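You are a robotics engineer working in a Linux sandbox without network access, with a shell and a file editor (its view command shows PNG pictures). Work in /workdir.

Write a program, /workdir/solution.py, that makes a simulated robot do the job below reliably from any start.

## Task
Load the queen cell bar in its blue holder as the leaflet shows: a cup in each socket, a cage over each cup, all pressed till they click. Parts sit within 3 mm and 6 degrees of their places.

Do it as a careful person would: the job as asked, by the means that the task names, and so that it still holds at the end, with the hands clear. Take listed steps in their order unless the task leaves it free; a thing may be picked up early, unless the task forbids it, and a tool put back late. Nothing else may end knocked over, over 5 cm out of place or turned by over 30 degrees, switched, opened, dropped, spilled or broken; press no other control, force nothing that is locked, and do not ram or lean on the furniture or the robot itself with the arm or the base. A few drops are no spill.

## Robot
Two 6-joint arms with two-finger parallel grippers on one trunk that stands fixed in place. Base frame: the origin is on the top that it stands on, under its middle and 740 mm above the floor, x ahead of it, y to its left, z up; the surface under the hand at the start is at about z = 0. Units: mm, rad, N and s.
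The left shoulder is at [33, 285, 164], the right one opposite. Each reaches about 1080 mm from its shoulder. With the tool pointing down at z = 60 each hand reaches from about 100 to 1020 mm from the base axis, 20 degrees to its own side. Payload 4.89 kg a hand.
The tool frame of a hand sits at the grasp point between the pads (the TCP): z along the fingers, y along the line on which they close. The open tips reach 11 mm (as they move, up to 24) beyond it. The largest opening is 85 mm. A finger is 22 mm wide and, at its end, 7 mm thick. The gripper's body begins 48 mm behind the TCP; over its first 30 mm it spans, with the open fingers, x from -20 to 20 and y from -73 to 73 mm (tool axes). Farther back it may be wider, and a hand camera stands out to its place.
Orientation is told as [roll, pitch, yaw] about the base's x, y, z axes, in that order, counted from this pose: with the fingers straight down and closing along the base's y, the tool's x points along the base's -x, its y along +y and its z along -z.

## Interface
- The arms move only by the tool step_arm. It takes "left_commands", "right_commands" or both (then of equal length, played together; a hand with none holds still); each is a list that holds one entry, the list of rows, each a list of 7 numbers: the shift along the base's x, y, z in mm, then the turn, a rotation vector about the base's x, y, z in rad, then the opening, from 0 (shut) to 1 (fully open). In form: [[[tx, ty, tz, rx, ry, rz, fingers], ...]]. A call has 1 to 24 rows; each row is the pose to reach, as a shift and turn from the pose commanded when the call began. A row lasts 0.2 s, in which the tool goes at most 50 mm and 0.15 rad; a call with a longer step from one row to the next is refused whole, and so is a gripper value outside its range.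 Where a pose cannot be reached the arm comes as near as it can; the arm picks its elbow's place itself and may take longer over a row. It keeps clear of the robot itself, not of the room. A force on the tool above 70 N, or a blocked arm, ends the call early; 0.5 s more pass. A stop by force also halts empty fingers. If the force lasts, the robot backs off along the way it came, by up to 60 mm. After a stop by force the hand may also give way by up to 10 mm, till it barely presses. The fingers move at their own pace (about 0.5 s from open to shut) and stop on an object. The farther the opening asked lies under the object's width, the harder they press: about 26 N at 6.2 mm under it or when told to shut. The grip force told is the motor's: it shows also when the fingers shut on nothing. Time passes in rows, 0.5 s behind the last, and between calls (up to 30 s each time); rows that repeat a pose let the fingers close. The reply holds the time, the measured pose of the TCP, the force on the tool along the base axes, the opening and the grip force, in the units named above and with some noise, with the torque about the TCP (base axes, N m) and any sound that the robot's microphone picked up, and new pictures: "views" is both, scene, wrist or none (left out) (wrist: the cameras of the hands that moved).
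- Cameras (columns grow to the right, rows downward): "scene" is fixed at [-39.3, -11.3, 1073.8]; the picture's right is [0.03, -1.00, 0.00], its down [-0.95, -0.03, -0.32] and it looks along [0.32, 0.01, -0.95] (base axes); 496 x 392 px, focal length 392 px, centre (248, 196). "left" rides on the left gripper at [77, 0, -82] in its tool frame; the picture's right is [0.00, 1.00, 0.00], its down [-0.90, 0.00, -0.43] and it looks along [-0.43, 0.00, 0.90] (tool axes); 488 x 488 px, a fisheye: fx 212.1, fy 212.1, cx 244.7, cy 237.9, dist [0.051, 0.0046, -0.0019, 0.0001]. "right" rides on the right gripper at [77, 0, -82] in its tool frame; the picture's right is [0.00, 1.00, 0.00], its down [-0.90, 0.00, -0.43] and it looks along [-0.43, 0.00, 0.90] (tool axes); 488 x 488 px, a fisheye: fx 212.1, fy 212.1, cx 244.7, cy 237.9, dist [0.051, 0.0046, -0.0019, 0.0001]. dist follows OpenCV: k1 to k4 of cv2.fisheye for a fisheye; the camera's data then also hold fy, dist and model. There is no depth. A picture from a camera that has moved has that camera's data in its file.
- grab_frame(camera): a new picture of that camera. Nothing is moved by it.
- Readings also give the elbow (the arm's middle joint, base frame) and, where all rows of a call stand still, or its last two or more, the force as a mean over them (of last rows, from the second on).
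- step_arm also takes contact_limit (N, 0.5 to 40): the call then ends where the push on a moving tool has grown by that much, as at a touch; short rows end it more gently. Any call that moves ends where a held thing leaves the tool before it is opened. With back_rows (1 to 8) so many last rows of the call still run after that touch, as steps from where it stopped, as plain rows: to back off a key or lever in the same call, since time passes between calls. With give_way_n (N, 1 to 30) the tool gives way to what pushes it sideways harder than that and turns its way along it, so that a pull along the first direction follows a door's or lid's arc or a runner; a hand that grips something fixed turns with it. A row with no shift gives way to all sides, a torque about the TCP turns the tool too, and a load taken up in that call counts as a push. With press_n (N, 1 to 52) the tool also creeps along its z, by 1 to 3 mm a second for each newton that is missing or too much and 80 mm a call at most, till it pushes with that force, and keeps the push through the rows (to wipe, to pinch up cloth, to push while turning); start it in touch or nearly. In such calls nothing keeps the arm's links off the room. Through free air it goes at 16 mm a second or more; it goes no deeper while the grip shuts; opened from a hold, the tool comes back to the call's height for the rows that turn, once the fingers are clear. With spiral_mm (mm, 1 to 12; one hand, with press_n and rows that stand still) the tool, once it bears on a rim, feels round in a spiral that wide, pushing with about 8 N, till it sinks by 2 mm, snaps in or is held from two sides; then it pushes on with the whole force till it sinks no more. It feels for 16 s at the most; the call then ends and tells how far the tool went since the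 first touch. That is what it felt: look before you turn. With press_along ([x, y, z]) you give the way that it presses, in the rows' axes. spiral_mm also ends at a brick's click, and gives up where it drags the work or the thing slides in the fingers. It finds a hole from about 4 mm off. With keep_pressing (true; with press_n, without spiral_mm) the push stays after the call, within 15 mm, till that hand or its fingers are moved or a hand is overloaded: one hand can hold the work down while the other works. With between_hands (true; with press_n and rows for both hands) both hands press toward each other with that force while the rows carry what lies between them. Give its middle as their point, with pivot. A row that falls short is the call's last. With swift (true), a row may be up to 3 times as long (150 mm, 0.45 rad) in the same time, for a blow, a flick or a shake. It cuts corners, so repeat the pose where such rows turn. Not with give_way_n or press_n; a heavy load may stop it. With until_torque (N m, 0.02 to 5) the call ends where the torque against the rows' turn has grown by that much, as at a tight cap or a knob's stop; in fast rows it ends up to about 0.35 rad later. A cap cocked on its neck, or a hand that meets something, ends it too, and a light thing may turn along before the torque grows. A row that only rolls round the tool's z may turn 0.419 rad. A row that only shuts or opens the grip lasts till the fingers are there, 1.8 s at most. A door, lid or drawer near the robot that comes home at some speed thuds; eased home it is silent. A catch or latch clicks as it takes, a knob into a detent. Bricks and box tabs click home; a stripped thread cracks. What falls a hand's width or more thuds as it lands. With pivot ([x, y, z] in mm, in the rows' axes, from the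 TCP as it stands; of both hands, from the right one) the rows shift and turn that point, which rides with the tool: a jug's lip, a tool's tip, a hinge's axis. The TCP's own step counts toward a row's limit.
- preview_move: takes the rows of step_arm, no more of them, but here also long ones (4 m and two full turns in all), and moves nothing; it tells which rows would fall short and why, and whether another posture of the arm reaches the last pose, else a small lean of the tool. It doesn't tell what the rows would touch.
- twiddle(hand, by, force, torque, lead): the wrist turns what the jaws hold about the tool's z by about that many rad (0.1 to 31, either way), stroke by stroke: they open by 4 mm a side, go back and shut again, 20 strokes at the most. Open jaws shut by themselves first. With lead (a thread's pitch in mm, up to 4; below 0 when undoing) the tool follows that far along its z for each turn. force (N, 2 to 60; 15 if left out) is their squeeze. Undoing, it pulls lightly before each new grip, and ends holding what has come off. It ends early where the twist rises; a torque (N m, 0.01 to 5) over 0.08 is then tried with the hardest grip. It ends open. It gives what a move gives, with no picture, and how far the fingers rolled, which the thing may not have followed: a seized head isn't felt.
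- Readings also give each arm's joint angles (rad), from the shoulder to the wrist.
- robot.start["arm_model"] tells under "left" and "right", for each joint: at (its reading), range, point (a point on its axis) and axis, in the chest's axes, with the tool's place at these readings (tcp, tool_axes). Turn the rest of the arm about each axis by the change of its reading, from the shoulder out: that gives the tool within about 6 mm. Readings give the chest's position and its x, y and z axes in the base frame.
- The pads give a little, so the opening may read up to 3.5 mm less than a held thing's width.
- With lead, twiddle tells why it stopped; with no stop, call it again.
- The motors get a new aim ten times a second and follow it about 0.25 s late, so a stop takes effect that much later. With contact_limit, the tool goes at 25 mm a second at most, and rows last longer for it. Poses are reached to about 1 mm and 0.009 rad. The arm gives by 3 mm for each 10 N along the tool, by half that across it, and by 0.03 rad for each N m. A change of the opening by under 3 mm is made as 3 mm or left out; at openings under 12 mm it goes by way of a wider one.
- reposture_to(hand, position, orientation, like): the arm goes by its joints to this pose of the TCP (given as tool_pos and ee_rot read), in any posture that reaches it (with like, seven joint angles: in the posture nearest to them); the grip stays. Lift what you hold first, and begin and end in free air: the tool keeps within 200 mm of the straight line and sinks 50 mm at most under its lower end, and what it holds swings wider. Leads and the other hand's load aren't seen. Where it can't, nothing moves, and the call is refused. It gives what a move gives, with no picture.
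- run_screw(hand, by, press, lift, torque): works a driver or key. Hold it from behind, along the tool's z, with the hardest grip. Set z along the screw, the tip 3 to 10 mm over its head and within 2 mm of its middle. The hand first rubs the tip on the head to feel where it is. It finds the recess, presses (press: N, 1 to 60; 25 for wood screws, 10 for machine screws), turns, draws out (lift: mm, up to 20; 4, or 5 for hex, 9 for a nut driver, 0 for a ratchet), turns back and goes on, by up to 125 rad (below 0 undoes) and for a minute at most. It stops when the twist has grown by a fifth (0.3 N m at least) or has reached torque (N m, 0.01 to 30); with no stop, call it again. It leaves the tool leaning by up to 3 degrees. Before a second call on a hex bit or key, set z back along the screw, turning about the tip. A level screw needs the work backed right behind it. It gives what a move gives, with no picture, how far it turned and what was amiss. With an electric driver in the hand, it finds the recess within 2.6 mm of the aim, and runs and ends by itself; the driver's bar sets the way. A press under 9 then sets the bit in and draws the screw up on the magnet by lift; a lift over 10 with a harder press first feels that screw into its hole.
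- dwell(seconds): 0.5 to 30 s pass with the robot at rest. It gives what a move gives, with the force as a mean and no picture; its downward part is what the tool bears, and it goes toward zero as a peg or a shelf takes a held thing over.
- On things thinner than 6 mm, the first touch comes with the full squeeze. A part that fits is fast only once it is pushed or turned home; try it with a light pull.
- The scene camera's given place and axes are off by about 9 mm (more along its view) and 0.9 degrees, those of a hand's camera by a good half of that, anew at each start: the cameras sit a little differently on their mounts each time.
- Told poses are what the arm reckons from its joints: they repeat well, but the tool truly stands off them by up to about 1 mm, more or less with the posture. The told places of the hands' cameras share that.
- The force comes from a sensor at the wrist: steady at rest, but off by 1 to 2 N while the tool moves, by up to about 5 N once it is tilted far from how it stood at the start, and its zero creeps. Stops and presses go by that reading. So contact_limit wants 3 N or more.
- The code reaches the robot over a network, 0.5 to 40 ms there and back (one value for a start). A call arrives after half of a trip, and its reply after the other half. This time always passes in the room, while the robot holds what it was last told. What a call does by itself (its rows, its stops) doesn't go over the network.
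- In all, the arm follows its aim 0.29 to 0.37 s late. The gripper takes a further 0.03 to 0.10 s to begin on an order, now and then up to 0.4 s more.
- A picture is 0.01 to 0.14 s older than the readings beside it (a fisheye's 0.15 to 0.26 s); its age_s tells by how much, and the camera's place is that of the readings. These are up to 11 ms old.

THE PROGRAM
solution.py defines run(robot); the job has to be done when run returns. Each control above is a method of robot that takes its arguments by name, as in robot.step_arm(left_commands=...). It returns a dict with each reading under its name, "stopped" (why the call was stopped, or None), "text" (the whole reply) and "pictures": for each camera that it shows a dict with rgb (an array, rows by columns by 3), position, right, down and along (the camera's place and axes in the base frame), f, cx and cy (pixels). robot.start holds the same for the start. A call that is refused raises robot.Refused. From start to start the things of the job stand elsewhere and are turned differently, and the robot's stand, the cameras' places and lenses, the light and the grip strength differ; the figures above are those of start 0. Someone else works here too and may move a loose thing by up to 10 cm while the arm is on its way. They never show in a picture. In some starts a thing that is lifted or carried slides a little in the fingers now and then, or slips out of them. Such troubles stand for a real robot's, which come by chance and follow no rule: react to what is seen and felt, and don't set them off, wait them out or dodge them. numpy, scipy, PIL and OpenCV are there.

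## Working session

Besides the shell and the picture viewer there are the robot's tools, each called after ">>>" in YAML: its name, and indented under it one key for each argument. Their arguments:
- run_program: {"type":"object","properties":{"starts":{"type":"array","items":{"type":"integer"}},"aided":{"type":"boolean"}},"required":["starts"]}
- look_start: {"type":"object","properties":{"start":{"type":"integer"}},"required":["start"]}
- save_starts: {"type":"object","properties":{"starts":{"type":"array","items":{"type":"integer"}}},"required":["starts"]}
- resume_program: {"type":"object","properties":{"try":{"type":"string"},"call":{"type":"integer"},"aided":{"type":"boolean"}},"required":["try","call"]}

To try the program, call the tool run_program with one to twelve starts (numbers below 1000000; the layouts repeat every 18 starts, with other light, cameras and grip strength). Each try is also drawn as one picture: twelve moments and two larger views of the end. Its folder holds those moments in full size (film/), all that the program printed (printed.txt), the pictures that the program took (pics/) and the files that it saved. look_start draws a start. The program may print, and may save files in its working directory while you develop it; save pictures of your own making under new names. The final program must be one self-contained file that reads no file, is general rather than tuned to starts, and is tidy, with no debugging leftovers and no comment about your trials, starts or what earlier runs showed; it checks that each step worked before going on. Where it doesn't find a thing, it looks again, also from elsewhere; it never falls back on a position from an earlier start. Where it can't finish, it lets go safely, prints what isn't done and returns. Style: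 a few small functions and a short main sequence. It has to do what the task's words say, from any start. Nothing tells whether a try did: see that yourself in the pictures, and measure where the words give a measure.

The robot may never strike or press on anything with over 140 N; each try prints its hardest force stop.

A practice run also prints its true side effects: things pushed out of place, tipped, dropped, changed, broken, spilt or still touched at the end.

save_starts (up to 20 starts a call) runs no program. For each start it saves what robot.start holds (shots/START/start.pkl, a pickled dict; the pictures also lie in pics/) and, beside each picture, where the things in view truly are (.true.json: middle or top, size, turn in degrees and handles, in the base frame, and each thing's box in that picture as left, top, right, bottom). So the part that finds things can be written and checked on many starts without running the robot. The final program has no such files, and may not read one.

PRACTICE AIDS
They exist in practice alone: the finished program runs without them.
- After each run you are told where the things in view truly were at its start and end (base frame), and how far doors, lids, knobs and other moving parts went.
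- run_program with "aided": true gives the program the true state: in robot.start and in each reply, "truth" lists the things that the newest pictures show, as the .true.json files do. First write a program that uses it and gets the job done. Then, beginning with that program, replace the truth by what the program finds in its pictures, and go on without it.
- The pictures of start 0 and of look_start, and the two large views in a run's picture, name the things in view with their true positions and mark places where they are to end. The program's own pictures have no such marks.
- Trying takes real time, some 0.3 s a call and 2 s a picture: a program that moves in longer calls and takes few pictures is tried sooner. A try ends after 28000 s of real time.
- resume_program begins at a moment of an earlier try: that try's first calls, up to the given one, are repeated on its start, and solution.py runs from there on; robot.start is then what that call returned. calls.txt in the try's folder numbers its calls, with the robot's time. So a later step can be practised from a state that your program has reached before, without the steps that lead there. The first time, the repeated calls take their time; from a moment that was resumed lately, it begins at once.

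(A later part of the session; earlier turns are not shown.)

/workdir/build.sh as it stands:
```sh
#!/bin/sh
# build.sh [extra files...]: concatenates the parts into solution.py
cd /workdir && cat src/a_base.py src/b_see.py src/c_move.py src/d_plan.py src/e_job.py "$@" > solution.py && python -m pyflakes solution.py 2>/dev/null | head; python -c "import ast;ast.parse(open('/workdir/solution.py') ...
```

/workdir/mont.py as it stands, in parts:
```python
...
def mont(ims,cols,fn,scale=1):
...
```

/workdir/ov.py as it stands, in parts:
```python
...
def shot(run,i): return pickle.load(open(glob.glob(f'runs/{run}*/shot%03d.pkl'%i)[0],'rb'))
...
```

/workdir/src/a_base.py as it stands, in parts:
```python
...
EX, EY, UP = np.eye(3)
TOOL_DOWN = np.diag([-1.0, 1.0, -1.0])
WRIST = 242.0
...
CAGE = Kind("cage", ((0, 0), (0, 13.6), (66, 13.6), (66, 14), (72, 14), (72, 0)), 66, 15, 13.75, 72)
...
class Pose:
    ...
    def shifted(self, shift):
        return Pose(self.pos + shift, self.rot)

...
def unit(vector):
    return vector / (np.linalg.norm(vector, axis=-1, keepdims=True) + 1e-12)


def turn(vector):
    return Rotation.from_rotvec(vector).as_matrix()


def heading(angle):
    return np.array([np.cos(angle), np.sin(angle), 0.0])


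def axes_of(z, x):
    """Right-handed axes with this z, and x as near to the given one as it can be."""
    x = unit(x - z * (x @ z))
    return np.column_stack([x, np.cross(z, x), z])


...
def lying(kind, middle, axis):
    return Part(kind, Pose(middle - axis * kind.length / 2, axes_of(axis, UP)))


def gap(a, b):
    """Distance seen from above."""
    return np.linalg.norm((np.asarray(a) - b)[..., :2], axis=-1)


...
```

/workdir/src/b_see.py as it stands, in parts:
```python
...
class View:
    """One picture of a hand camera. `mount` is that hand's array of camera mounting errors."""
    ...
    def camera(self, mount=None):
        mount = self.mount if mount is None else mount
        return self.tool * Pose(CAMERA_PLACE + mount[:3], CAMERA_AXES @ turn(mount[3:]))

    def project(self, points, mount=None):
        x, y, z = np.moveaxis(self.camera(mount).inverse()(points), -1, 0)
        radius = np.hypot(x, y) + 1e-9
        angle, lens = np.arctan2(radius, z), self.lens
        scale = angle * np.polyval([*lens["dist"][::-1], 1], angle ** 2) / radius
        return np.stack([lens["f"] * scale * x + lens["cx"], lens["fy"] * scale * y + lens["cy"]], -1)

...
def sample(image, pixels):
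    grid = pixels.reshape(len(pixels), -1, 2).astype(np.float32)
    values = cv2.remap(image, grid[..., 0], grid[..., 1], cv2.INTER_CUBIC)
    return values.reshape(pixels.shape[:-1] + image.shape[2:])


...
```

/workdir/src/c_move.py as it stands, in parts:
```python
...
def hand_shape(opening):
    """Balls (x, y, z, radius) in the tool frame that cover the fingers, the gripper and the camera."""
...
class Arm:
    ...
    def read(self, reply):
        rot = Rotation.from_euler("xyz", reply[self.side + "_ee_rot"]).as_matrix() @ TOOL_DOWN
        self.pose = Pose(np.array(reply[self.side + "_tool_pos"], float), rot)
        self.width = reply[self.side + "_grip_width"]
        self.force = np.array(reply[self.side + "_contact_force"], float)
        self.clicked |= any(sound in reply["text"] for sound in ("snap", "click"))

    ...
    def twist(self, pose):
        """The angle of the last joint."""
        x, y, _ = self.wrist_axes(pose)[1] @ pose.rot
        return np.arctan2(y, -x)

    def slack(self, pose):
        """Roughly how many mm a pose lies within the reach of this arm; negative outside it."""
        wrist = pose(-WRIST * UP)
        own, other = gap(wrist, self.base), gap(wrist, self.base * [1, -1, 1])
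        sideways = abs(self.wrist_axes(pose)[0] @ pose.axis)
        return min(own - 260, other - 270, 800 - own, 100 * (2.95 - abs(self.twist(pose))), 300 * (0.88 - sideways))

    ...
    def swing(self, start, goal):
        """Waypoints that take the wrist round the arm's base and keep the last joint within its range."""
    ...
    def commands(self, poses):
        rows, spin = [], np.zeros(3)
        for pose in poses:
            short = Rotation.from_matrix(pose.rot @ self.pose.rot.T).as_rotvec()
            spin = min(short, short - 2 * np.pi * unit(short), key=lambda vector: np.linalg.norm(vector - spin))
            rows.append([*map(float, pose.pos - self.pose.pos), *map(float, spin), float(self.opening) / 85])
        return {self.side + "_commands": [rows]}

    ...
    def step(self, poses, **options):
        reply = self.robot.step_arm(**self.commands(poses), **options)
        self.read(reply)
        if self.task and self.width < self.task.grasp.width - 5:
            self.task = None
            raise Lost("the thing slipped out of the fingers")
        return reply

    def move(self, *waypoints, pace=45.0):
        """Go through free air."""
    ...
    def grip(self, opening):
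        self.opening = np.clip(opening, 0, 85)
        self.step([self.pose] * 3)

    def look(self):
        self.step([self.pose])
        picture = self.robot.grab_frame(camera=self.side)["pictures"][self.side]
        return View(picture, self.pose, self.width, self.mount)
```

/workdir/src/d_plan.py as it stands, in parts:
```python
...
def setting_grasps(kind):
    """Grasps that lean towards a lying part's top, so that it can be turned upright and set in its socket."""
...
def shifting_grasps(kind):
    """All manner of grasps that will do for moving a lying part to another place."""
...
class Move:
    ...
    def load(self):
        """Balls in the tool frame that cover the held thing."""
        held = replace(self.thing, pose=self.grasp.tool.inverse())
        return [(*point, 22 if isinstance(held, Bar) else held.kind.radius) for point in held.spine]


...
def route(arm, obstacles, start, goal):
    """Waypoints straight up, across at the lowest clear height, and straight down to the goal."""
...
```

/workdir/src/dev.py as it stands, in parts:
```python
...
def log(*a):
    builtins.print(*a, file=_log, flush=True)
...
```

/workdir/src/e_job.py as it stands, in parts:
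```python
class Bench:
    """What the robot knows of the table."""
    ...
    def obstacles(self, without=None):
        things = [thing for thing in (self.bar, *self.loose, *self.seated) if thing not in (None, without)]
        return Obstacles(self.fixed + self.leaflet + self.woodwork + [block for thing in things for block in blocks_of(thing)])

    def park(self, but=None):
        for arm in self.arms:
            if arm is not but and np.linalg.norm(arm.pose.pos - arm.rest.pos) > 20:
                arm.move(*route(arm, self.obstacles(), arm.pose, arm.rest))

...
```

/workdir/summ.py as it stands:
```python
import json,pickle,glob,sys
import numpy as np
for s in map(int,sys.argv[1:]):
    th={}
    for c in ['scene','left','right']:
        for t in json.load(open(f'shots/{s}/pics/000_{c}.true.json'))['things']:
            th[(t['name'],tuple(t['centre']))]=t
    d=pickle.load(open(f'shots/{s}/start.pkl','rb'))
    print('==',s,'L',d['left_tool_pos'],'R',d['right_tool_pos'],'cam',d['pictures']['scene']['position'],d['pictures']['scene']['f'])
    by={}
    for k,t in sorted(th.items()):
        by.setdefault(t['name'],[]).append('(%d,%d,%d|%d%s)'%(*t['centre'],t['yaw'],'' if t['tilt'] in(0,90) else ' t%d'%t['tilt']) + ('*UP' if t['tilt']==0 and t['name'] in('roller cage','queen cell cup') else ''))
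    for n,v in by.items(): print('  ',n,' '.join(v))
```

```bash
cd /workdir && python summ.py $(seq 0 17) | grep -v "^==.*xxxxx" | sed 's/ L .*//' | grep "==\|cup \|cage \|bar " | grep -v rack | cut -c1-170; cat mont.py
```

```text
== 0
   cell bar (156,237,12|88)
   cell bar leaflet (579,96,133|-93)
   queen cell cup (293,476,9|130) (300,105,21|-46) (326,260,9|-59) (415,297,9|-29) (430,204,9|94)
   roller cage (167,38,14|-125) (169,-257,14|-124) (173,-364,14|-123) (209,130,14|-30) (438,-222,14|58)
== 1
   cell bar (120,53,12|107)
   cell bar leaflet (586,-23,133|-96)
   queen cell cup (237,199,9|-54) (260,110,9|4) (320,31,21|93) (324,454,9|-94) (334,403,9|27)
   roller cage (144,-104,14|87) (335,-327,14|7) (389,-288,24|66) (414,-121,14|-81) (470,-42,14|164)
== 2
   cell bar (242,42,12|-90)
   cell bar leaflet (582,40,133|-87)
   queen cell cup (169,216,9|-32) (255,208,9|110) (260,365,9|-110) (333,421,9|-136) (420,130,9|-62)
   roller cage (136,82,14|-52) (176,-98,14|-102) (312,-179,14|-62) (373,113,26|177) (469,-306,14|-102)
== 3
   cell bar (134,-110,12|86)
   cell bar leaflet (608,96,133|-91)
   queen cell cup (180,111,9|49) (233,217,9|39) (253,42,9|15) (344,55,21|-116) (456,195,9|-166)
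   roller cage (206,-74,14|-147) (341,-126,20|-89 t100) (355,-337,14|45) (444,-264,14|131) (451,-1,14|-6)
== 4
   cell bar (103,-159,12|-77)
   cell bar leaflet (609,33,133|-93)
   queen cell cup (214,287,9|-78) (250,396,9|44) (422,320,9|76) (423,260,9|-54) (466,153,9|173)
   roller cage (243,-141,14|167) (273,-40,14|104) (423,10,14|179) (448,-304,14|101) (456,-238,14|32)
== 5
   cell bar (136,42,12|-94)
   cell bar leaflet (599,40,133|-90)
   queen cell cup (185,252,9|-55) (223,353,9|63) (252,269,9|62) (302,13,21|95) (467,244,9|-150)
   roller cage (228,-250,14|-107) (233,-305,14|-162) (459,-212,14|-180) (459,-99,14|-121) (465,-273,14|23)
== 6
   cell bar (135,-11,12|72)
   cell bar leaflet (602,8,133|-91)
   queen cell cup (156,180,9|-126) (391,409,9|29) (409,34,9|-164) (417,103,9|-5) (435,205,9|47)
   roller cage (192,10,14|138) (196,-224,14|-117) (290,57,26|149) (449,65,14|-80) (490,-205,14|6)
== 7
   cell bar leaflet (558,32,133|-90)
   queen cell cup (208,452,9|134) (286,463,9|151) (292,106,21|-40) (404,152,9|109) (457,371,9|-95)
   roller cage (143,-143,14|39) (211,201,14|56) (380,40,14|152) (419,-308,14|153) (438,-68,14|-7)
== 8
   cell bar (199,84,12|-96)
   cell bar leaflet (573,-60,133|-88)
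   queen cell cup (117,81,9|143) (127,174,9|-163) (356,158,9|-46) (402,382,9|-178) (416,326,9|-151)
   roller cage (111,-26,14|153) (204,-192,14|-160) (265,-164,14|116) (381,-348,14|-140) (385,-208,14|15)
== 9
   cell bar (400,179,12|97)
   cell bar leaflet (560,-27,133|-90)
   queen cell cup (124,112,9|119) (149,58,9|-149) (149,259,9|163) (209,324,9|-74) (378,330,9|96)
   roller cage (212,-182,14|104) (260,9,26|-157) (269,-71,26|-1) (373,-36,14|-77) (415,-188,14|79)
== 10
   cell bar (144,59,12|-82)
   cell bar leaflet (532,69,133|-84)
   queen cell cup (127,215,9|27) (226,4,9|161) (296,78,21|6) (370,220,9|15) (373,84,9|-34)
   roller cage (174,-171,14|125) (175,-124,14|-4) (288,-311,14|1) (291,-276,14|-100) (421,2,14|169)
== 11
   cell bar (151,-53,12|-90)
   cell bar leaflet (594,52,133|-90)
   queen cell cup (226,387,9|-87) (248,220,9|-60) (427,224,9|-105) (464,213,9|-105) (464,283,9|177)
   roller cage (246,40,14|-4) (268,-103,17|54 t96) (346,43,26|-15) (395,-330,14|-11) (418,-52,14|-129)
== 12
   cell bar (230,-232,12|-90)
   cell bar leaflet (616,-111,133|-92)
   queen cell cup (158,-46,9|2) (188,51,9|87) (260,340,9|176) (364,381,9|112) (418,73,9|-128)
   roller cage (226,195,14|127) (304,-82,26|152) (319,-7,26|-43) (358,-382,14|-166) (414,-72,20|127 t101)
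== 13
   cell bar (169,140,12|-114)
   cell bar leaflet (552,0,133|-93)
   queen cell cup (181,378,9|-132) (268,180,21|-138) (312,341,9|146) (312,380,9|-51) (353,170,9|-73)
   roller cage (187,-78,14|-138) (278,-276,19|-158 t100) (348,-170,24|95) (359,20,14|81) (398,-250,14|73)
== 14
   cell bar (110,102,12|-106)
   cell bar leaflet (605,165,133|-96)
   queen cell cup (245,277,9|38) (342,-36,21|-72) (400,36,9|0) (420,170,9|-22) (454,105,9|68)
   roller cage (202,34,14|-40) (242,75,14|-147) (438,-145,14|175) (459,-198,14|13) (470,-127,14|6)
== 15
   cell bar (188,25,12|-93)
   cell bar leaflet (555,10,133|-93)
   queen cell cup (117,111,9|-154) (149,220,9|36) (262,-33,21|6) (296,64,21|122) (374,239,9|79)
   roller cage (171,-184,14|-162) (176,-287,14|-47) (328,2,26|66) (402,-44,14|-129) (415,-400,19|0 t99)
== 16
   cell bar (173,160,12|-88)
   cell bar leaflet (543,136,133|-92)
   queen cell cup (184,360,9|12) (220,176,9|92) (363,196,9|-63) (398,148,9|-29)
   roller cage (177,-223,14|-168) (203,-93,14|83) (369,-238,24|51) (374,-309,19|-48 t99) (511,-293,14|-54)
== 17
   cell bar (159,89,12|85)
   cell bar leaflet (607,142,133|-87)
   queen cell cup (227,29,9|21) (228,338,9|-71) (288,415,9|57) (321,-43,21|157) (442,89,9|35)
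   roller cage (239,-65,14|-62) (287,18,24|-112 t108) (311,-351,14|-44) (315,-298,19|-47 t100) (434,-111,14|173)
import numpy as np, cv2
from PIL import Image
def mont(ims,cols,fn,scale=1):
    h=max(i.shape[0] for i in ims); w=max(i.shape[1] for i in ims)
    rows=(len(ims)+cols-1)//cols
    out=np.zeros((rows*h,cols*w,3),np.uint8)
    for k,i in enumerate(ims):
        if i.ndim==2: i=np.dstack([i]*3)
        out[(k//cols)*h:(k//cols)*h+i.shape[0],(k%cols)*w:(k%cols)*w+i.shape[1]]=i
    if scale!=1: out=cv2.resize(out,None,fx=scale,fy=scale,interpolation=cv2.INTER_CUBIC if scale>1 else cv2.INTER_AREA)
    Image.fromarray(out).save(fn)
```

View /workdir/start0/pics/000_scene.png

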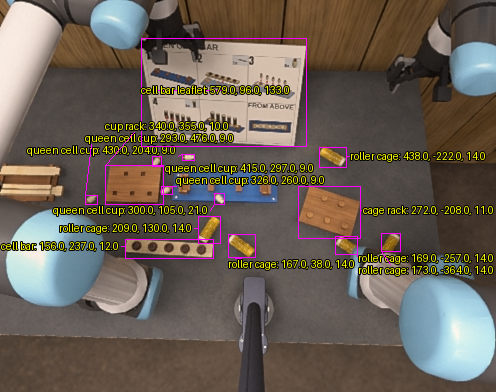

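```bash
cd /workdir && grep "   part cage" runs/012_start0/log.txt | grep -- "-36" | head -3; grep -n "surveyed" runs/012_start0/log.txt | head -2 | cut -c1-250; cat src/x1.py; python - <<'E'
import pickle
d=pickle.load(open('shots/0/start.pkl','rb'))
import pprint
pprint.pprint(d['arm_model']['right'],width=200)
E
```

```text
   part cage [ 170.87 -363.26   14.46] [ 0.85 -0.52  0.07] 0.95
   part cage [ 170.36 -363.31   13.3 ] [ 0.84 -0.54  0.04] 0.94
   part cage [ 171.44 -362.8    14.86] [ 0.86 -0.51  0.06] 0.9
29:surveyed 10 bar [156. 238.   0.] leaflet [480. 100.   0.] [(array([ 270., -208.]), 10), (array([340., 356.]), 20), (array([ 536., -550.]), 10), (array([339.17, 634.15]), 45), (array([160., 313.]), 45)]
252:surveyed 6 bar [339.71  90.12  22.  ] leaflet [484.  34.   0.] [(array([ 270., -210.]), 10), (array([340., 356.]), 20), (array([ 584., -556.]), 10), (array([ 456., -554.]), 45), (array([348.01, 602.58]), 45)]

def run(robot):
    bench = Bench(robot)
    arm = bench.arms[1]; arm.opening = 9; arm.mount[:] = [6.2, -2.49, -7.2, 0, 0, 0]
    g = [g for g in setting_grasps(CUP) if abs(g.tool.axis[2] + 0.82) < 0.02 and g.tool.rot[0, 0] > 0][0]
    seat = Pose(np.array([289.4, -50.01, 38.0]), turn(UP * np.pi))
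    tip = g.tool.inverse().pos
    goal = seat.shifted(UP * 10) * g.tool
    arm.move(goal); arm.settle(goal, tip); log("tip", arm.pose(tip) - seat.pos)
    arm.lower(11, 5); log("tip", arm.pose(tip) - seat.pos); arm.look()
    for f in (4, 8, 12, 18, 25):
        arm.step([arm.pose] * 6, press_n=f, press_along=[0, 0, -1]); log("tip", arm.pose(tip) - seat.pos)
    arm.look()
    arm.grip(25)
    arm.move(arm.pose.shifted(UP * 50)); arm.look()
    press(bench, arm, seat(UP * 33), (8, 15, 25, 35))
{'at': [-0.12741, -0.27524, 0.0, 1.79106, 1.51495, 1.56975, -0.12811],
 'axis': [[0.0, 0.0, 1.0], [0.1271, 0.9919, 0.0], [0.0, 0.0, 0.0], [0.1271, 0.9919, 0.0], [-0.1271, -0.9919, 0.0], [-0.9919, 0.1271, 0.0009], [-0.0007, 0.0011, -1.0]],
 'point': [[60.0, -420.0, 0.0], [77.5, -283.1, 0.0], [77.5, -283.1, 0.0], [-53.7, -398.4, 409.0], [334.6, -448.1, 430.6], [350.7, -322.1, 430.6], [449.8, -334.7, 330.5]],
 'range': [[-2.96706, 2.96706], [-1.65806, 1.95477], [0.0, 0.0], [0.03491, 2.86234], [-1.15192, 4.76475], [-2.96706, 2.96706], [-3.05433, 3.05433]],
 'slides': [False, False, False, False, False, False, False],
 'tcp': [449.7, -334.6, 188.5],
 'tool_axes': [[-1.0, -0.0008, 0.0007], [-0.0008, 1.0, 0.0011], [-0.0007, 0.0011, -1.0]]}
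```

```bash
cd /workdir && cat > src/x1.py <<'E'

def run(robot):
    bench = Bench(robot)
    bench.park()
    part = lying(CAGE, np.array([171., -363, 13.75]), unit(np.array([0.85, -0.52, 0])))
    seen = set()
    for arm in bench.arms:
        for g in shifting_grasps(CAGE) + setting_grasps(CAGE):
            pick = part.pose * g.tool
            key = (arm.side, *np.round(pick.rot.ravel(), 2))
            if key in seen or arm.slack(pick) < -40: continue
            seen.add(key)
            w = pick(-WRIST * UP) - arm.base
            ws = route(arm, bench.obstacles(), arm.pose, pick)
            r = robot.r.preview_move(**arm.commands(ws))["text"]
            log(arm.side, "r %.0f az %.0f z %.0f" % (np.hypot(*w[:2]), np.degrees(np.arctan2(w[1], w[0])), w[2]), pick.axis, "x", pick.rot[:, 0], "tw %.1f slack %.0f" % (arm.twist(pick), arm.slack(pick)), len(ws), "OK" if "every row" in r else r[r.find("short:")+6:][:110])
E
./build.sh src/x1.py src/dev.py
```

```text
1276 solution.py
```

>>> run_program:
  starts: [0]

```text
start 0: the program ran to its end; ended at 5 s after 26 calls; force stops 0; side effects: none; picture: runs/013_start0/film.png
truly, at the start (base frame, mm): cell bar middle [156.0, 237.0, 12.0], turned 88.0 degrees; queen cell cup middle [326.0, 260.0, 9.0], turned -59.0 degrees; roller cage middle [209.0, 130.0, 14.0], turned -30.0 degrees; queen cell cup middle [430.0, 204.0, 9.0], turned 94.0 degrees; roller cage middle [169.0, -257.0, 14.0], turned -124.0 degrees; queen cell cup middle [300.0, 105.0, 21.0], turned -46.0 degrees; roller cage middle [167.0, 38.0, 14.0], turned -125.0 degrees; queen cell cup middle [293.0, 476.0, 9.0], turned 130.0 degrees; roller cage middle [438.0, -222.0, 14.0], turned 58.0 degrees; queen cell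 cup middle [415.0, 297.0, 9.0], turned -29.0 degrees; roller cage middle [173.0, -364.0, 14.0], turned -123.0 degrees; cell bar leaflet middle [579.0, 96.0, 133.0], turned -93.0 degrees; cage rack middle [272.0, -208.0, 11.0], turned -108.0 degrees; cup rack middle [340.0, 355.0, 10.0], turned -90.0 degrees
truly, at the end (base frame, mm): cell bar middle [156.0, 237.0, 12.0], turned 88.0 degrees; queen cell cup middle [326.0, 260.0, 9.0], turned -59.0 degrees; roller cage middle [209.0, 130.0, 14.0], turned -30.0 degrees; queen cell cup middle [430.0, 204.0, 9.0], turned 94.0 degrees; roller cage middle [169.0, -257.0, 14.0], turned -124.0 degrees; queen cell cup middle [300.0, 105.0, 21.0], turned -46.0 degrees; roller cage middle [167.0, 38.0, 14.0], turned -125.0 degrees; queen cell cup middle [293.0, 476.0, 9.0], turned 130.0 degrees; roller cage middle [438.0, -222.0, 14.0], turned 58.0 degrees; queen cell cup middle [415.0, 297.0, 9.0], turned -29.0 degrees; roller cage middle [173.0, -364.0, 14.0], turned -123.0 degrees; cup rack middle [340.0, 355.0, 10.0], turned -90.0 degrees; frame bottom bar middle [370.0, 675.0, 25.0], turned -90.0 degrees; frame top bar middle [310.0, 675.0, 30.0], turned -90.0 degrees; bar rest middle [340.0, 675.0, 10.0], turned -90.0 degrees
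```

```bash
cd /workdir && cat runs/013_start0/log.txt | sed 's/  */ /g' | cut -c1-210
```

```text
right r 244 az 19 z 240 [-0.49 -0.08 -0.87] x [ 0.72 -0.59 -0.35] tw -2.7 slack -16 8 row 8 (row 8: the arm would meet the robot's body; short by 179.0 mm and 0.0 rad; no clear posture reaches th
right r 244 az 19 z 240 [-0.49 -0.08 -0.87] x [-0.72 0.59 0.35] tw 0.4 slack -16 6 row 6 (row 6: the arm would meet the robot's body; short by 179.0 mm and 0.0 rad; no clear posture reaches th
right r 267 az -8 z 200 [-0.6 0.37 -0.71] x [ 0.6 -0.37 -0.71] tw 3.1 slack -11 11 row 11 (row 11: the arm would meet the robot's body; short by 217.0 mm and 0.0 rad; no clear posture reaches 
right r 267 az -8 z 200 [-0.6 0.37 -0.71] x [-0.6 0.37 0.71] tw -0.1 slack 7 6 row 6 (row 6: the arm would meet the robot's body; short by 216.0 mm and 0.0 rad; no clear posture reaches th
right r 249 az -22 z 188 [-0.48 0.58 -0.66] x [ 0.73 -0.16 -0.66] tw 2.6 slack -11 10 row 10 (row 10: the arm would meet the robot's body; short by 242.0 mm and 0.0 rad; no clear posture reaches 
right r 249 az -22 z 188 [-0.48 0.58 -0.66] x [-0.73 0.16 0.66] tw -0.5 slack -11 6 row 6 (row 6: the arm would meet the robot's body; short by 241.0 mm and 0.0 rad; no clear posture reaches th
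right r 298 az 3 z 188 [-0.73 0.16 -0.66] x [ 0.48 -0.58 -0.66] tw -2.8 slack 16 8 row 8 (row 8: the arm would meet the robot's body; short by 180.0 mm and 0.0 rad; no clear posture reaches th
right r 298 az 3 z 188 [-0.73 0.16 -0.66] x [-0.48 0.58 0.66] tw 0.3 slack 38 6 row 6 (row 6: the arm would meet the robot's body; short by 179.0 mm and 0.0 rad; no clear posture reaches th
right r 220 az 97 z 195 [ 0.48 -0.58 -0.66] x [ 0.73 -0.16 0.66] tw -1.5 slack -40 7 row 7 (row 7: the arm would meet the robot's body; short by 167.0 mm and 0.0 rad; no clear posture reaches th
right r 220 az 97 z 195 [ 0.48 -0.58 -0.66] x [-0.73 0.16 -0.66] tw 1.6 slack -40 8 row 8 (row 8: the arm would meet the robot's body; short by 165.0 mm and 0.0 rad; no clear posture reaches th
right r 288 az 46 z 194 [-0.37 -0.6 -0.71] x [ 0.37 0.6 -0.71] tw 2.6 slack 28 10 row 10 (row 10: the arm would meet the robot's body; short by 61.0 mm and 0.0 rad; another posture of the arm
right r 288 az 46 z 194 [-0.37 -0.6 -0.71] x [-0.37 -0.6 0.71] tw -0.5 slack 28 6 row 6 (row 6: the arm would meet the robot's body; short by 61.0 mm and 0.0 rad; another posture of the arm r
right r 260 az -7 z 215 [-0.55 0.34 -0.77] x [ 0.65 -0.4 -0.64] tw 3.1 slack -10 11 row 11 (row 11: the arm would meet the robot's body; short by 206.0 mm and 0.0 rad; no clear posture reaches 
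right r 260 az -7 z 215 [-0.55 0.34 -0.77] x [-0.65 0.4 0.64] tw -0.1 slack 0 6 row 6 (row 6: the arm would meet the robot's body; short by 206.0 mm and 0.0 rad; no clear posture reaches th
right r 232 az -4 z 235 [-0.45 0.28 -0.85] x [ 0.72 -0.44 -0.53] tw 3.0 slack -28 11 row 11 (row 11: the arm would meet the robot's body; short by 209.0 mm and 0.0 rad; no clear posture reaches 
right r 232 az -4 z 235 [-0.45 0.28 -0.85] x [-0.72 0.44 0.53] tw -0.1 slack -28 6 row 6 (row 6: the arm would meet the robot's body; short by 209.0 mm and 0.0 rad; no clear posture reaches th
right r 286 az -10 z 190 [-0.63 0.39 -0.67] x [ 0.57 -0.35 -0.74] tw 3.1 slack -12 11 row 11 (row 11: the arm would meet the robot's body; short by 204.0 mm and 0.0 rad; no clear posture reaches 
right r 286 az -10 z 190 [-0.63 0.39 -0.67] x [-0.57 0.35 0.74] tw -0.1 slack 26 6 row 6 (row 6: the arm would meet the robot's body; short by 201.0 mm and 0.0 rad; no clear posture reaches th
right r 306 az -11 z 165 [-0.7 0.43 -0.57] x [ 0.49 -0.3 -0.82] tw 3.1 slack -14 11 row 11 (row 11: joint 6 at its end (1 is at the shoulder); short by 272.0 mm and 0.017 rad; no clear posture 
right r 306 az -11 z 165 [-0.7 0.43 -0.57] x [-0.49 0.3 0.82] tw -0.1 slack 46 6 row 6 (row 6: the arm would meet the robot's body; short by 200.0 mm and 0.0 rad; no clear posture reaches th
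left r 794 az -73 z 240 [-0.49 -0.08 -0.87] x [ 0.72 -0.59 -0.35] tw 2.7 slack -26 14 row 14 (row 14: the arm would meet the other arm; short by 238.0 mm and 0.0 rad; no clear posture reaches the
left r 794 az -73 z 240 [-0.49 -0.08 -0.87] x [-0.72 0.59 0.35] tw -0.4 slack -26 14 row 14 (row 14: the arm would meet the other arm; short by 239.0 mm and 0.0 rad; no clear posture reaches the
left r 666 az -72 z 194 [-0.37 -0.6 -0.71] x [ 0.37 0.6 -0.71] tw 0.9 slack 18 14 row 14 (row 14: the arm would meet the other arm; short by 295.0 mm and 0.0 rad; no clear posture reaches the
left r 666 az -72 z 194 [-0.37 -0.6 -0.71] x [-0.37 -0.6 0.71] tw -2.2 slack 18 14 row 14 (row 14: the arm would meet the other arm; short by 296.0 mm and 0.0 rad; no clear posture reaches the
```

```bash
cd /workdir && cat > src/x1.py <<'E'

def run(robot):
    import re
    bench = Bench(robot)
    bench.park()
    arm = bench.arms[0]; arm.opening = 41
    for az in (0, 30, 60, 90):
      for lean in (20, 35, 45, 55, 65):
        out = []
        for rel in (-40, -20, 0, 20, 40):
          for way in (1,):
            d = heading(np.radians(az + rel))
            toward = -(np.sin(np.radians(lean)) * d + np.cos(np.radians(lean)) * UP)
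            rot = axes_of(toward, UP * way)
            radii = np.linspace(260, 100, 17)
            ps = [Pose(arm.base + r * heading(np.radians(az)) + UP * 20, rot) for r in radii]
            ws = route(arm, bench.obstacles(), arm.pose, ps[0])
            ws = [ws[i] for i in np.unique(np.linspace(0, len(ws) - 2, 7).round().astype(int))]
            r = robot.r.preview_move(**arm.commands(ws + ps))["text"]
            if "every row" in r: out.append("   all OK    "); continue
            k = int(re.search(r"row (\d+)", r).group(1)) - len(ws) - 1
            why = re.search(r"\(row \d+: (.*?);", r).group(1)
            w = ps[max(k, 0)](-WRIST * UP) - arm.base
            out.append("%4s w%3.0f %-5s" % ("%d" % radii[k] if k >= 0 else "pre", np.hypot(*w[:2]), why.split()[-1][:5] if "meet" in why else why[:7].replace("joint ", "j")))
        log("az", az, "lean", lean, " | ".join(out))
E
./build.sh src/x1.py src/dev.py
```

```text
1285 solution.py
```

>>> run_program:
  starts: [0]

```text
start 0: the program ran to its end; ended at 7 s after 102 calls; force stops 0; side effects: none; picture: runs/014_start0/film.png
truly, at the start (base frame, mm): cell bar middle [156.0, 237.0, 12.0], turned 88.0 degrees; queen cell cup middle [326.0, 260.0, 9.0], turned -59.0 degrees; roller cage middle [209.0, 130.0, 14.0], turned -30.0 degrees; queen cell cup middle [430.0, 204.0, 9.0], turned 94.0 degrees; roller cage middle [169.0, -257.0, 14.0], turned -124.0 degrees; queen cell cup middle [300.0, 105.0, 21.0], turned -46.0 degrees; roller cage middle [167.0, 38.0, 14.0], turned -125.0 degrees; queen cell cup middle [293.0, 476.0, 9.0], turned 130.0 degrees; roller cage middle [438.0, -222.0, 14.0], turned 58.0 degrees; queen cell cup middle [415.0, 297.0, 9.0], turned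 -29.0 degrees; roller cage middle [173.0, -364.0, 14.0], turned -123.0 degrees; cell bar leaflet middle [579.0, 96.0, 133.0], turned -93.0 degrees; cage rack middle [272.0, -208.0, 11.0], turned -108.0 degrees; cup rack middle [340.0, 355.0, 10.0], turned -90.0 degrees
truly, at the end (base frame, mm): cell bar middle [156.0, 237.0, 12.0], turned 88.0 degrees; queen cell cup middle [326.0, 260.0, 9.0], turned -59.0 degrees; roller cage middle [209.0, 130.0, 14.0], turned -30.0 degrees; queen cell cup middle [430.0, 204.0, 9.0], turned 94.0 degrees; roller cage middle [169.0, -257.0, 14.0], turned -124.0 degrees; queen cell cup middle [300.0, 105.0, 21.0], turned -46.0 degrees; roller cage middle [167.0, 38.0, 14.0], turned -125.0 degrees; queen cell cup middle [293.0, 476.0, 9.0], turned 130.0 degrees; roller cage middle [438.0, -222.0, 14.0], turned 58.0 degrees; queen cell cup middle [415.0, 297.0, 9.0], turned -29.0 degrees; roller cage middle [173.0, -364.0, 14.0], turned -123.0 degrees; cup rack middle [340.0, 355.0, 10.0], turned -90.0 degrees; frame bottom bar middle [370.0, 675.0, 25.0], turned -90.0 degrees; frame top bar middle [310.0, 675.0, 30.0], turned -90.0 degrees; bar rest middle [340.0, 675.0, 10.0], turned -90.0 degrees
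```

```bash
cd /workdir && cat runs/014_start0/log.txt | cut -c1-210
```

```text
az 0 lean 20  180 w249 body  |  160 w239 body  |  150 w233 body  |  160 w239 body  |  180 w249 body 
az 0 lean 35  150 w271 body  |  120 w255 body  |  100 w239 body  |  100 w235 body  |  120 w243 body 
az 0 lean 45  120 w274 body  |  100 w267 body  |    all OK     |    all OK     |  110 w265 body 
az 0 lean 55  120 w300 body  |  100 w294 body  |    all OK     |    all OK     |  100 w282 body 
az 0 lean 65  110 w312 body  |    all OK     |    all OK     |    all OK     |  100 w303 body 
az 30 lean 20  180 w249 body  |  160 w239 body  |  150 w233 body  |  160 w239 body  |  180 w249 body 
az 30 lean 35  150 w271 body  |  120 w255 body  |  100 w239 body  |  110 w245 body  |  120 w243 body 
az 30 lean 45  120 w274 body  |  100 w267 body  |    all OK     |  100 w267 body  |  120 w274 body 
az 30 lean 55  110 w291 body  |  100 w294 body  |    all OK     |  100 w294 body  |  120 w300 body 
az 30 lean 65  110 w312 body  |  100 w315 body  |    all OK     |  100 w315 body  |  120 w321 body 
az 60 lean 20  180 w249 body  |  160 w239 body  |  150 w233 body  |  160 w239 body  |  180 w249 body 
az 60 lean 35  150 w271 body  |  120 w255 body  |  100 w239 body  |  100 w235 body  |  120 w243 body 
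az 60 lean 45  120 w274 body  |  100 w267 body  |    all OK     |    all OK     |  110 w265 body 
az 60 lean 55  120 w300 body  |  100 w294 body  |    all OK     |    all OK     |  110 w291 body 
az 60 lean 65  110 w312 body  |    all OK     |    all OK     |    all OK     |  100 w303 body 
az 90 lean 20  180 w249 body  |  160 w239 body  |  150 w233 body  |  160 w239 body  |  180 w249 body 
az 90 lean 35  150 w271 body  |  120 w255 body  |  100 w239 body  |  260 w393 body  |  260 w377 body 
az 90 lean 45  120 w274 body  |  100 w267 body  |    all OK     |  260 w425 body  |  pre w406 body 
az 90 lean 55  120 w300 body  |  100 w294 body  |    all OK     |  260 w451 body  |  pre w431 body 
az 90 lean 65  110 w312 body  |  100 w315 body  |  260 w479 body  |  260 w472 body  |  pre w451 body 
```

```bash
cd /workdir
for r in 012_start9 012_start17 012_start8; do echo == $r; grep -n "SETBACK\|DONE" runs/$r/log.txt | cut -c1-90 | tr '\n' ';'; echo; done; grep -n -B12 "SETBACK the fingers met" runs/012_start9/log.txt | grep -v "   part" | sed 's/  */ /g' | cut -c1-200
```

```text
== 012_start9
94:DONE the bar;122:DONE cup 1;134:SETBACK the fingers met something on the way down;164:SETBACK the fingers met something on the way down;219:DONE cup 2;261:DONE cup 3;306:DONE cup 4;348:DONE cup 5;377:DONE cage 1;409:DONE cage 2;443:DONE cage 3;495:DONE cage 4;544:DONE cage 5;
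== 012_start17
67:SETBACK the fingers did not close on the thing;74:SETBACK on a closer look there is no room for the fingers;119:DONE the bar;201:SETBACK it would not go in;233:DONE cup 1;263:DONE cup 2;294:DONE cup 3;318:DONE cup 4;349:DONE cup 5;368:SETBACK the thing slipped out of the fingers;419:DONE cage 1;447:DONE cage 2;478:SETBACK the cage did not click home;519:DONE cage 3;565:DONE cage 4;597:DONE cage 5;
== 012_start8
60:DONE the bar;89:DONE cup 1;120:DONE cup 2;153:DONE cup 3;192:DONE cup 4;241:DONE cup 5;307:SETBACK on a closer look there is no room for the fingers;337:DONE cage 1;367:DONE cage 2;399:DONE cage 3;429:SETBACK the cage did not click home;470:DONE cage 4;513:DONE cage 5;
122-DONE cup 1
123-move left 9.1 [207.49 323.31 8.5 ] tool [-0.15 0.62 -0.77] [-0.18 0.74 0.64] to [290.24 -54.93 38.01] [ 0.59 -0.49 -0.64] 25.0
124- shot 28 left [256.9 272.4 61.4]
125- shot 29 left [178.6 258.9 61.4]
128-move left 7.3 [208.7 323.52 8.5 ] tool [-0.18 0.62 -0.77] [-0.21 0.74 0.64] to [290.24 -54.93 38.01] [ 0.59 -0.49 -0.64] 25.0
129- settle 0 [ 0.22 -0.66 0.38] 0.004
130- settle 1 [ 0.07 0.62 -0.65] 0.002
131- settle 2 [ 0.37 -0.98 0.35] 0.002
132- settle 3 [-0.83 0.22 0.65] 0.002
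133- #186 t306 {'contact_limit': 5} [212.3, 310.9, 35.7] F [0.0, -0.5, 0.8] w 24.8 ["stopped in row 11 (left hand): the force on the tool changed by as much as was asked; the commanded pose now lies o
134:SETBACK the fingers met something on the way down
--
152-surveyed 9 bar [290.25 -9.94 22. ] leaflet [464. -26. 0.] [(array([ 280., -292.]), 10), (array([292., 254.]), 20), (array([287.39, 542.37]), 45)]
153-move left 9.5 [208.13 323.17 8.5 ] tool [-0.16 0.5 -0.85] [ 0.26 -0.81 -0.53] to [290.24 -54.93 38.01] [-0.8 0.29 -0.53] 25.0
154- shot 38 left [267.1 363. 62. ]
155- shot 39 left [267.2 283.5 61.4]
158-move left 8.9 [208.97 323.49 8.5 ] tool [-0.15 0.51 -0.85] [ 0.24 -0.81 -0.53] to [290.24 -54.93 38.01] [-0.8 0.29 -0.53] 25.0
159- settle 0 [-0.3 0.39 0.33] 0.007
160- settle 1 [-0.07 -0.85 0.11] 0.006
161- settle 2 [-0.47 0.15 0.11] 0.006
162- settle 3 [0.73 0.35 0.11] 0.006
163- #231 t385 {'contact_limit': 5} [211.8, 312.1, 36.5] F [-0.1, -0.6, 0.4] w 24.8 ["stopped in row 12 (left hand): the force on the tool changed by as much as was asked; the commanded pose now lies 
164:SETBACK the fingers met something on the way down
```

```bash
cd /workdir && sed -n '126,127p;133p;163p;182,196p' runs/012_start9/log.txt | sed 's/  */ /g' | cut -c1-420; python - <<'E'
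import sys; sys.argv=['x']
exec(open('ov.py').read().split("if __name__")[0])
s=shot('012_start9',28); print([(t['name'],t['centre'],t['yaw']) for t in s['truth'] if gap(t['centre'],np.array([208,323,0]))<120])
mont([shot('012_start9',i)['pic']['rgb'] for i in (28,39)],2,'v/a.png')
E
```

```text
 part cup [148.45 258.33 8.84] [-0.96 0.29 -0.01] 0.98
 part cup [208.65 323.42 9.29] [ 0.28 -0.96 -0.02] 0.91
 #186 t306 {'contact_limit': 5} [212.3, 310.9, 35.7] F [0.0, -0.5, 0.8] w 24.8 ["stopped in row 11 (left hand): the force on the tool changed by as much as was asked; the commanded pose now lies on the row's line, as far along as the tool got"]
 #231 t385 {'contact_limit': 5} [211.8, 312.1, 36.5] F [-0.1, -0.6, 0.4] w 24.8 ["stopped in row 12 (left hand): the force on the tool changed by as much as was asked; the commanded pose now lies on the row's line, as far along as the tool got"]
surveyed 9 bar [290.25 -9.94 22. ] leaflet [464. -26. 0.] [(array([ 278., -290.]), 10), (array([290., 256.]), 20), (array([290., 568.]), 45)]
move left 8.5 [148.69 58.05 8.5 ] tool [ 0.35 0.24 -0.91] [0.75 0.51 0.42] to [290.24 -54.93 38.01] [-0.69 -0.58 -0.42] 31.0
 #262 preview left hand would fall short: row 8 (row 8: the arm would meet the robot's body; short by 19.0 mm and 0.0 rad; no clear posture reaches the last pose fr
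 #263 preview left hand would fall short: row 8, 9 (row 8: the arm would meet the robot's body; short by 9.0 mm and 0.0 rad; no clear posture reaches the last pose 
 shot 48 left [128.9 -10.1 141.8]
 shot 49 left [ 79.9 48.6 141. ]
 part cage [188.93 -4.79 13.94] [-0.51 0.86 0.06] 0.98
 part cup [149.17 58.65 9.27] [-0.86 -0.52 -0.02] 0.96
 part cup [124.25 111.68 9.24] [-0.48 0.88 -0. ] 0.91
 part cup [147.61 256.16 12.69] [-0.98 0.21 0.06] 0.89
move left 8.5 [149.18 58.7 8.5 ] tool [ 0.36 0.22 -0.91] [0.78 0.46 0.42] to [290.24 -54.93 38.01] [-0.69 -0.58 -0.42] 31.0
 settle 0 [-0.39 0.66 0.29] 0.008
 settle 1 [ 0.62 -0.4 0.08] 0.007
 settle 2 [-0.48 -0.7 -1.02] 0.007
 settle 3 [0.62 0.6 0.08] 0.007
[('queen cell cup', [149.0, 259.0, 9.0], 163.0), ('queen cell cup', [209.0, 324.0, 9.0], -74.0), ('cup rack', [290.0, 255.0, 10.0], -90.0)]
```

View /workdir/v/a.png

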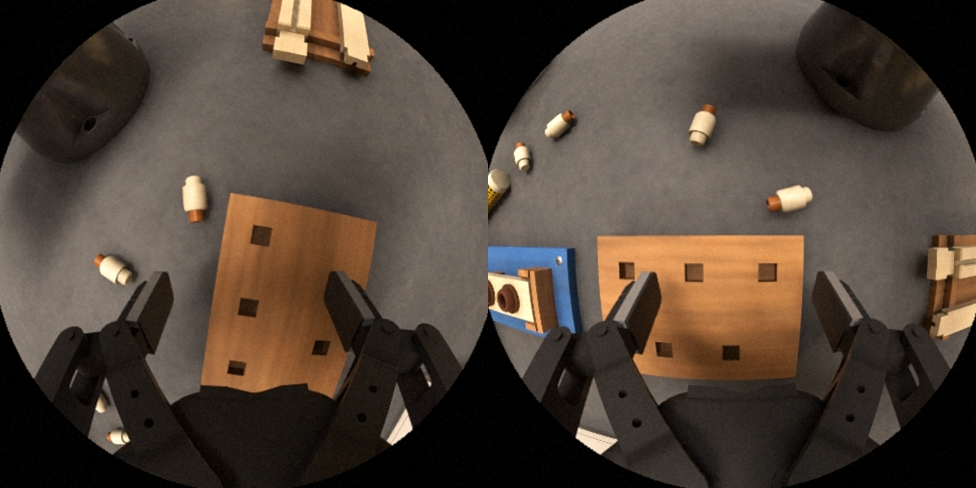

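```bash
cd /workdir && cat > src/x1.py <<'E'

def run(robot):
    bench = Bench(robot)
    right, left = bench.arms
    right.mount[:] = 0
    rot = axes_of(unit(np.array([0, 1, 0.3])), UP)
    rot = axes_of(unit(np.array([0.0, 1, -0.1])), -UP)
    left.move(Pose(np.array([380., 120, 250]), TOOL_DOWN))
    goal = Pose(np.array([380., -10, 290]), rot)
    right.move(*right.swing(right.pose, goal.shifted(-EY * 100)), goal)
    out = []
    for yaw in (0, np.pi / 2):
        left.move(Pose(np.array([380., 120, 250]), turn(UP * yaw) @ TOOL_DOWN))
        for opening in (25, 41, 85, 0) if yaw else (25,):
            left.grip(opening); left.step([left.pose] * 3)
            v = right.look()
            out.append((v.lens, v.tool.pos, v.tool.rot, left.pose.pos, left.pose.rot, left.width))
    pickle.dump(out, open("hand.pkl", "wb"))
E
./build.sh src/x1.py src/dev.py; sed -n '50,76p;176,201p;355,368p' runs/012_start17/log.txt | grep -v "shot\|settle"| sed 's/  */ /g; s/\["stopped.*//; s/ grasp \[.*//' | cut -c1-200
```

```text
1278 solution.py
move right 7.2 [321.5 -43.11 20.75] tool [ 0.18 0.33 -0.93] [-0.34 -0.86 -0.37] to [ 400.71 -238.25 9.5 ] [ 0.19 -0.32 -0.93] 46
 part cage [ 434.39 -112.09 13.71] [0.1 0.99 0.04] 0.94
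 part cage [238.02 -65.48 14.49] [0.88 0.47 0.04] 0.93
 part cup [321.13 -42.73 21.74] [-0.92 0.38 -0.05] 0.84
 part cup [225.14 30.02 8.2 ] [ 0.93 0.36 -0.03] 0.77
move right 7.6 [321.13 -42.73 21.74] tool [ 0.19 0.33 -0.93] [-0.34 -0.86 -0.37] to [ 400.71 -238.25 9.5 ] [ 0.19 -0.32 -0.93] 46
 #90 t158 {'contact_limit': 5} [322.8, -35.0, 45.4] F [0.2, -0.4, -0.1] w 46.5 []
 at
 gripped 25.1 [ 0.2 -0.6 -0.1]
SETBACK the fingers did not close on the thing
move left 7.6 [321.13 -42.73 21.74] tool [ 0.19 0.33 -0.93] [0.34 0.86 0.37] to [ 400.71 -221.75 9.5 ] [-0.19 -0.32 -0.93] 46
 part cage [237.01 -65.92 12.1 ] [0.88 0.47 0.03] 0.94
 part cage [ 434.5 -111.17 13.39] [0.08 1. 0.05] 0.82
 part cup [321.61 -46.68 21.73] [-0.89 0.46 -0.04] 0.78
SETBACK on a closer look there is no room for the fingers
move right 3.5 [321.61 -46.68 21.73] tool [-0.3 0.16 -0.94] [-0.83 0.43 0.34] to [ 429.29 -238.25 9.5 ] [-0.32 0.19 -0.93] 31.0
 down [-2.8 0. ] [-3.21 0.1 4.93] [ 3.8 -0.9 4.3]
 #225 t350 {'contact_limit': 8} [361.6, -48.3, 75.1] F [1.8, -4.1, 1.3] w 17.2 
 down [1.7 1.7] [2.61 1.14 7.09] [ 1.8 -4.1 1.3]
 #231 t356 {'contact_limit': 8} [357.3, -51.6, 78.8] F [3.7, 3.0, 3.5] w 16.8 
 down [-1.7 -1.7] [-1.8 -1.22 10.85] [3.7 3. 3.5]
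 #237 t363 {'contact_limit': 8} [360.0, -51.0, 79.1] F [0.7, 0.5, 2.5] w 16.8 
 down [ 1.7 -1.7] [ 0.94 -1.02 11.12] [0.7 0.5 2.5]
 #243 t371 {'contact_limit': 8} [357.8, -49.1, 71.8] F [2.1, -1.1, 2.9] w 16.8 
 down [-1.7 1.7] [-1.25 0.86 3.82] [ 2.1 -1.1 2.9]
SETBACK it would not go in
move left 11.7 [456.94 -7.31 13.75] tool [ 0. -0.64 -0.77] [-0. 0.77 -0.64] to [340.12 -49.95 36.95] [-0.77 -0. -0.64] 41.5
 #433 t672 {'contact_limit': 5} [456.8, 19.1, 31.0] F [-1.0, 0.4, 0.9] w 41.6 []
 at
 gripped 26.7 [-1.4 0. 0.7]
 #439 t680 {} [455.7, 17.2, 159.4] F [-0.6, 0.1, -0.5] w 19.1 ['stopped in row 6 (left hand): the held thing left the tool; the commanded pose is now the measured one']
SETBACK the thing slipped out of the fingers
```

>>> run_program:
  starts: [0]

```text
start 0: the program ran to its end; ended at 33 s after 25 calls; force stops 0; side effects: none; picture: runs/015_start0/film.png
truly, at the start (base frame, mm): cell bar middle [156.0, 237.0, 12.0], turned 88.0 degrees; queen cell cup middle [326.0, 260.0, 9.0], turned -59.0 degrees; roller cage middle [209.0, 130.0, 14.0], turned -30.0 degrees; queen cell cup middle [430.0, 204.0, 9.0], turned 94.0 degrees; roller cage middle [169.0, -257.0, 14.0], turned -124.0 degrees; queen cell cup middle [300.0, 105.0, 21.0], turned -46.0 degrees; roller cage middle [167.0, 38.0, 14.0], turned -125.0 degrees; queen cell cup middle [293.0, 476.0, 9.0], turned 130.0 degrees; roller cage middle [438.0, -222.0, 14.0], turned 58.0 degrees; queen cell cup middle [415.0, 297.0, 9.0], turned -29.0 degrees; roller cage middle [173.0, -364.0, 14.0], turned -123.0 degrees; cell bar leaflet middle [579.0, 96.0, 133.0], turned -93.0 degrees; cage rack middle [272.0, -208.0, 11.0], turned -108.0 degrees; cup rack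 middle [340.0, 355.0, 10.0], turned -90.0 degrees
truly, at the end (base frame, mm): cell bar middle [156.0, 237.0, 12.0], turned 88.0 degrees; queen cell cup middle [326.0, 260.0, 9.0], turned -59.0 degrees; roller cage middle [209.0, 130.0, 14.0], turned -30.0 degrees; queen cell cup middle [430.0, 204.0, 9.0], turned 94.0 degrees; roller cage middle [169.0, -257.0, 14.0], turned -124.0 degrees; queen cell cup middle [300.0, 105.0, 21.0], turned -46.0 degrees; roller cage middle [167.0, 38.0, 14.0], turned -125.0 degrees; queen cell cup middle [293.0, 476.0, 9.0], turned 130.0 degrees; roller cage middle [438.0, -222.0, 14.0], turned 58.0 degrees; queen cell cup middle [415.0, 297.0, 9.0], turned -29.0 degrees; roller cage middle [173.0, -364.0, 14.0], turned -123.0 degrees; cell bar leaflet middle [579.0, 96.0, 133.0], turned -93.0 degrees; cup rack middle [340.0, 355.0, 10.0], turned -90.0 degrees; cage rack middle [272.0, -208.0, 11.0], turned -108.0 degrees
```

```bash
cd /workdir && cat > t_hand.py <<'E'
import sys; sys.argv=['x']
exec(open('ov.py').read().split("if __name__")[0])
m=shot('012_start0',20); 
for i in range(30):
    s=shot('012_start0',i)
    if s['side']=='right' and abs(s['mount']).max()>0: m=s['mount']
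ims=[]
for lens,p,R,lp,lR,w in pickle.load(open('runs/015_start0/hand.pkl','rb'))[:3]:
    v=View(lens,Pose(p,R),85,m); tool=Pose(lp,lR)
    eye=v.camera().pos
    # rectify onto the plane through the TCP facing y
    k=2.6
    xs=np.arange(-110,110,1/k); zs=np.arange(40,-160,-1/k)
    P=np.stack(np.broadcast_arrays(lp[0]+xs[None],lp[1]-0*11.0,lp[2]-zs[::-1][:,None]),-1)
    im=sample(v.rgb,v.project(P)); im=(255*(im.clip(0,255)/255)**0.5).astype(np.uint8).copy()
    for b in hand_shape(round(w)):
        q=tool(b[:3]); t=(lp[1]-eye[1])/(q[1]-eye[1]); q2=eye+(q-eye)*t
        cv2.circle(im,(int((q2[0]-lp[0]+110)*k),int((lp[2]-q2[2]+160)*k)),max(1,int(b[3]*t*k)),(255,0,255),1)
    ims.append(im); print(eye-lp,w)
mont(ims,3,'v/a.png')
E
python t_hand.py
```

```text
[  -2.37 -217.17  -25.19] 24.8
[  -2.47 -216.97  -24.99] 24.8
[  -2.47 -216.97  -24.99] 40.8
```

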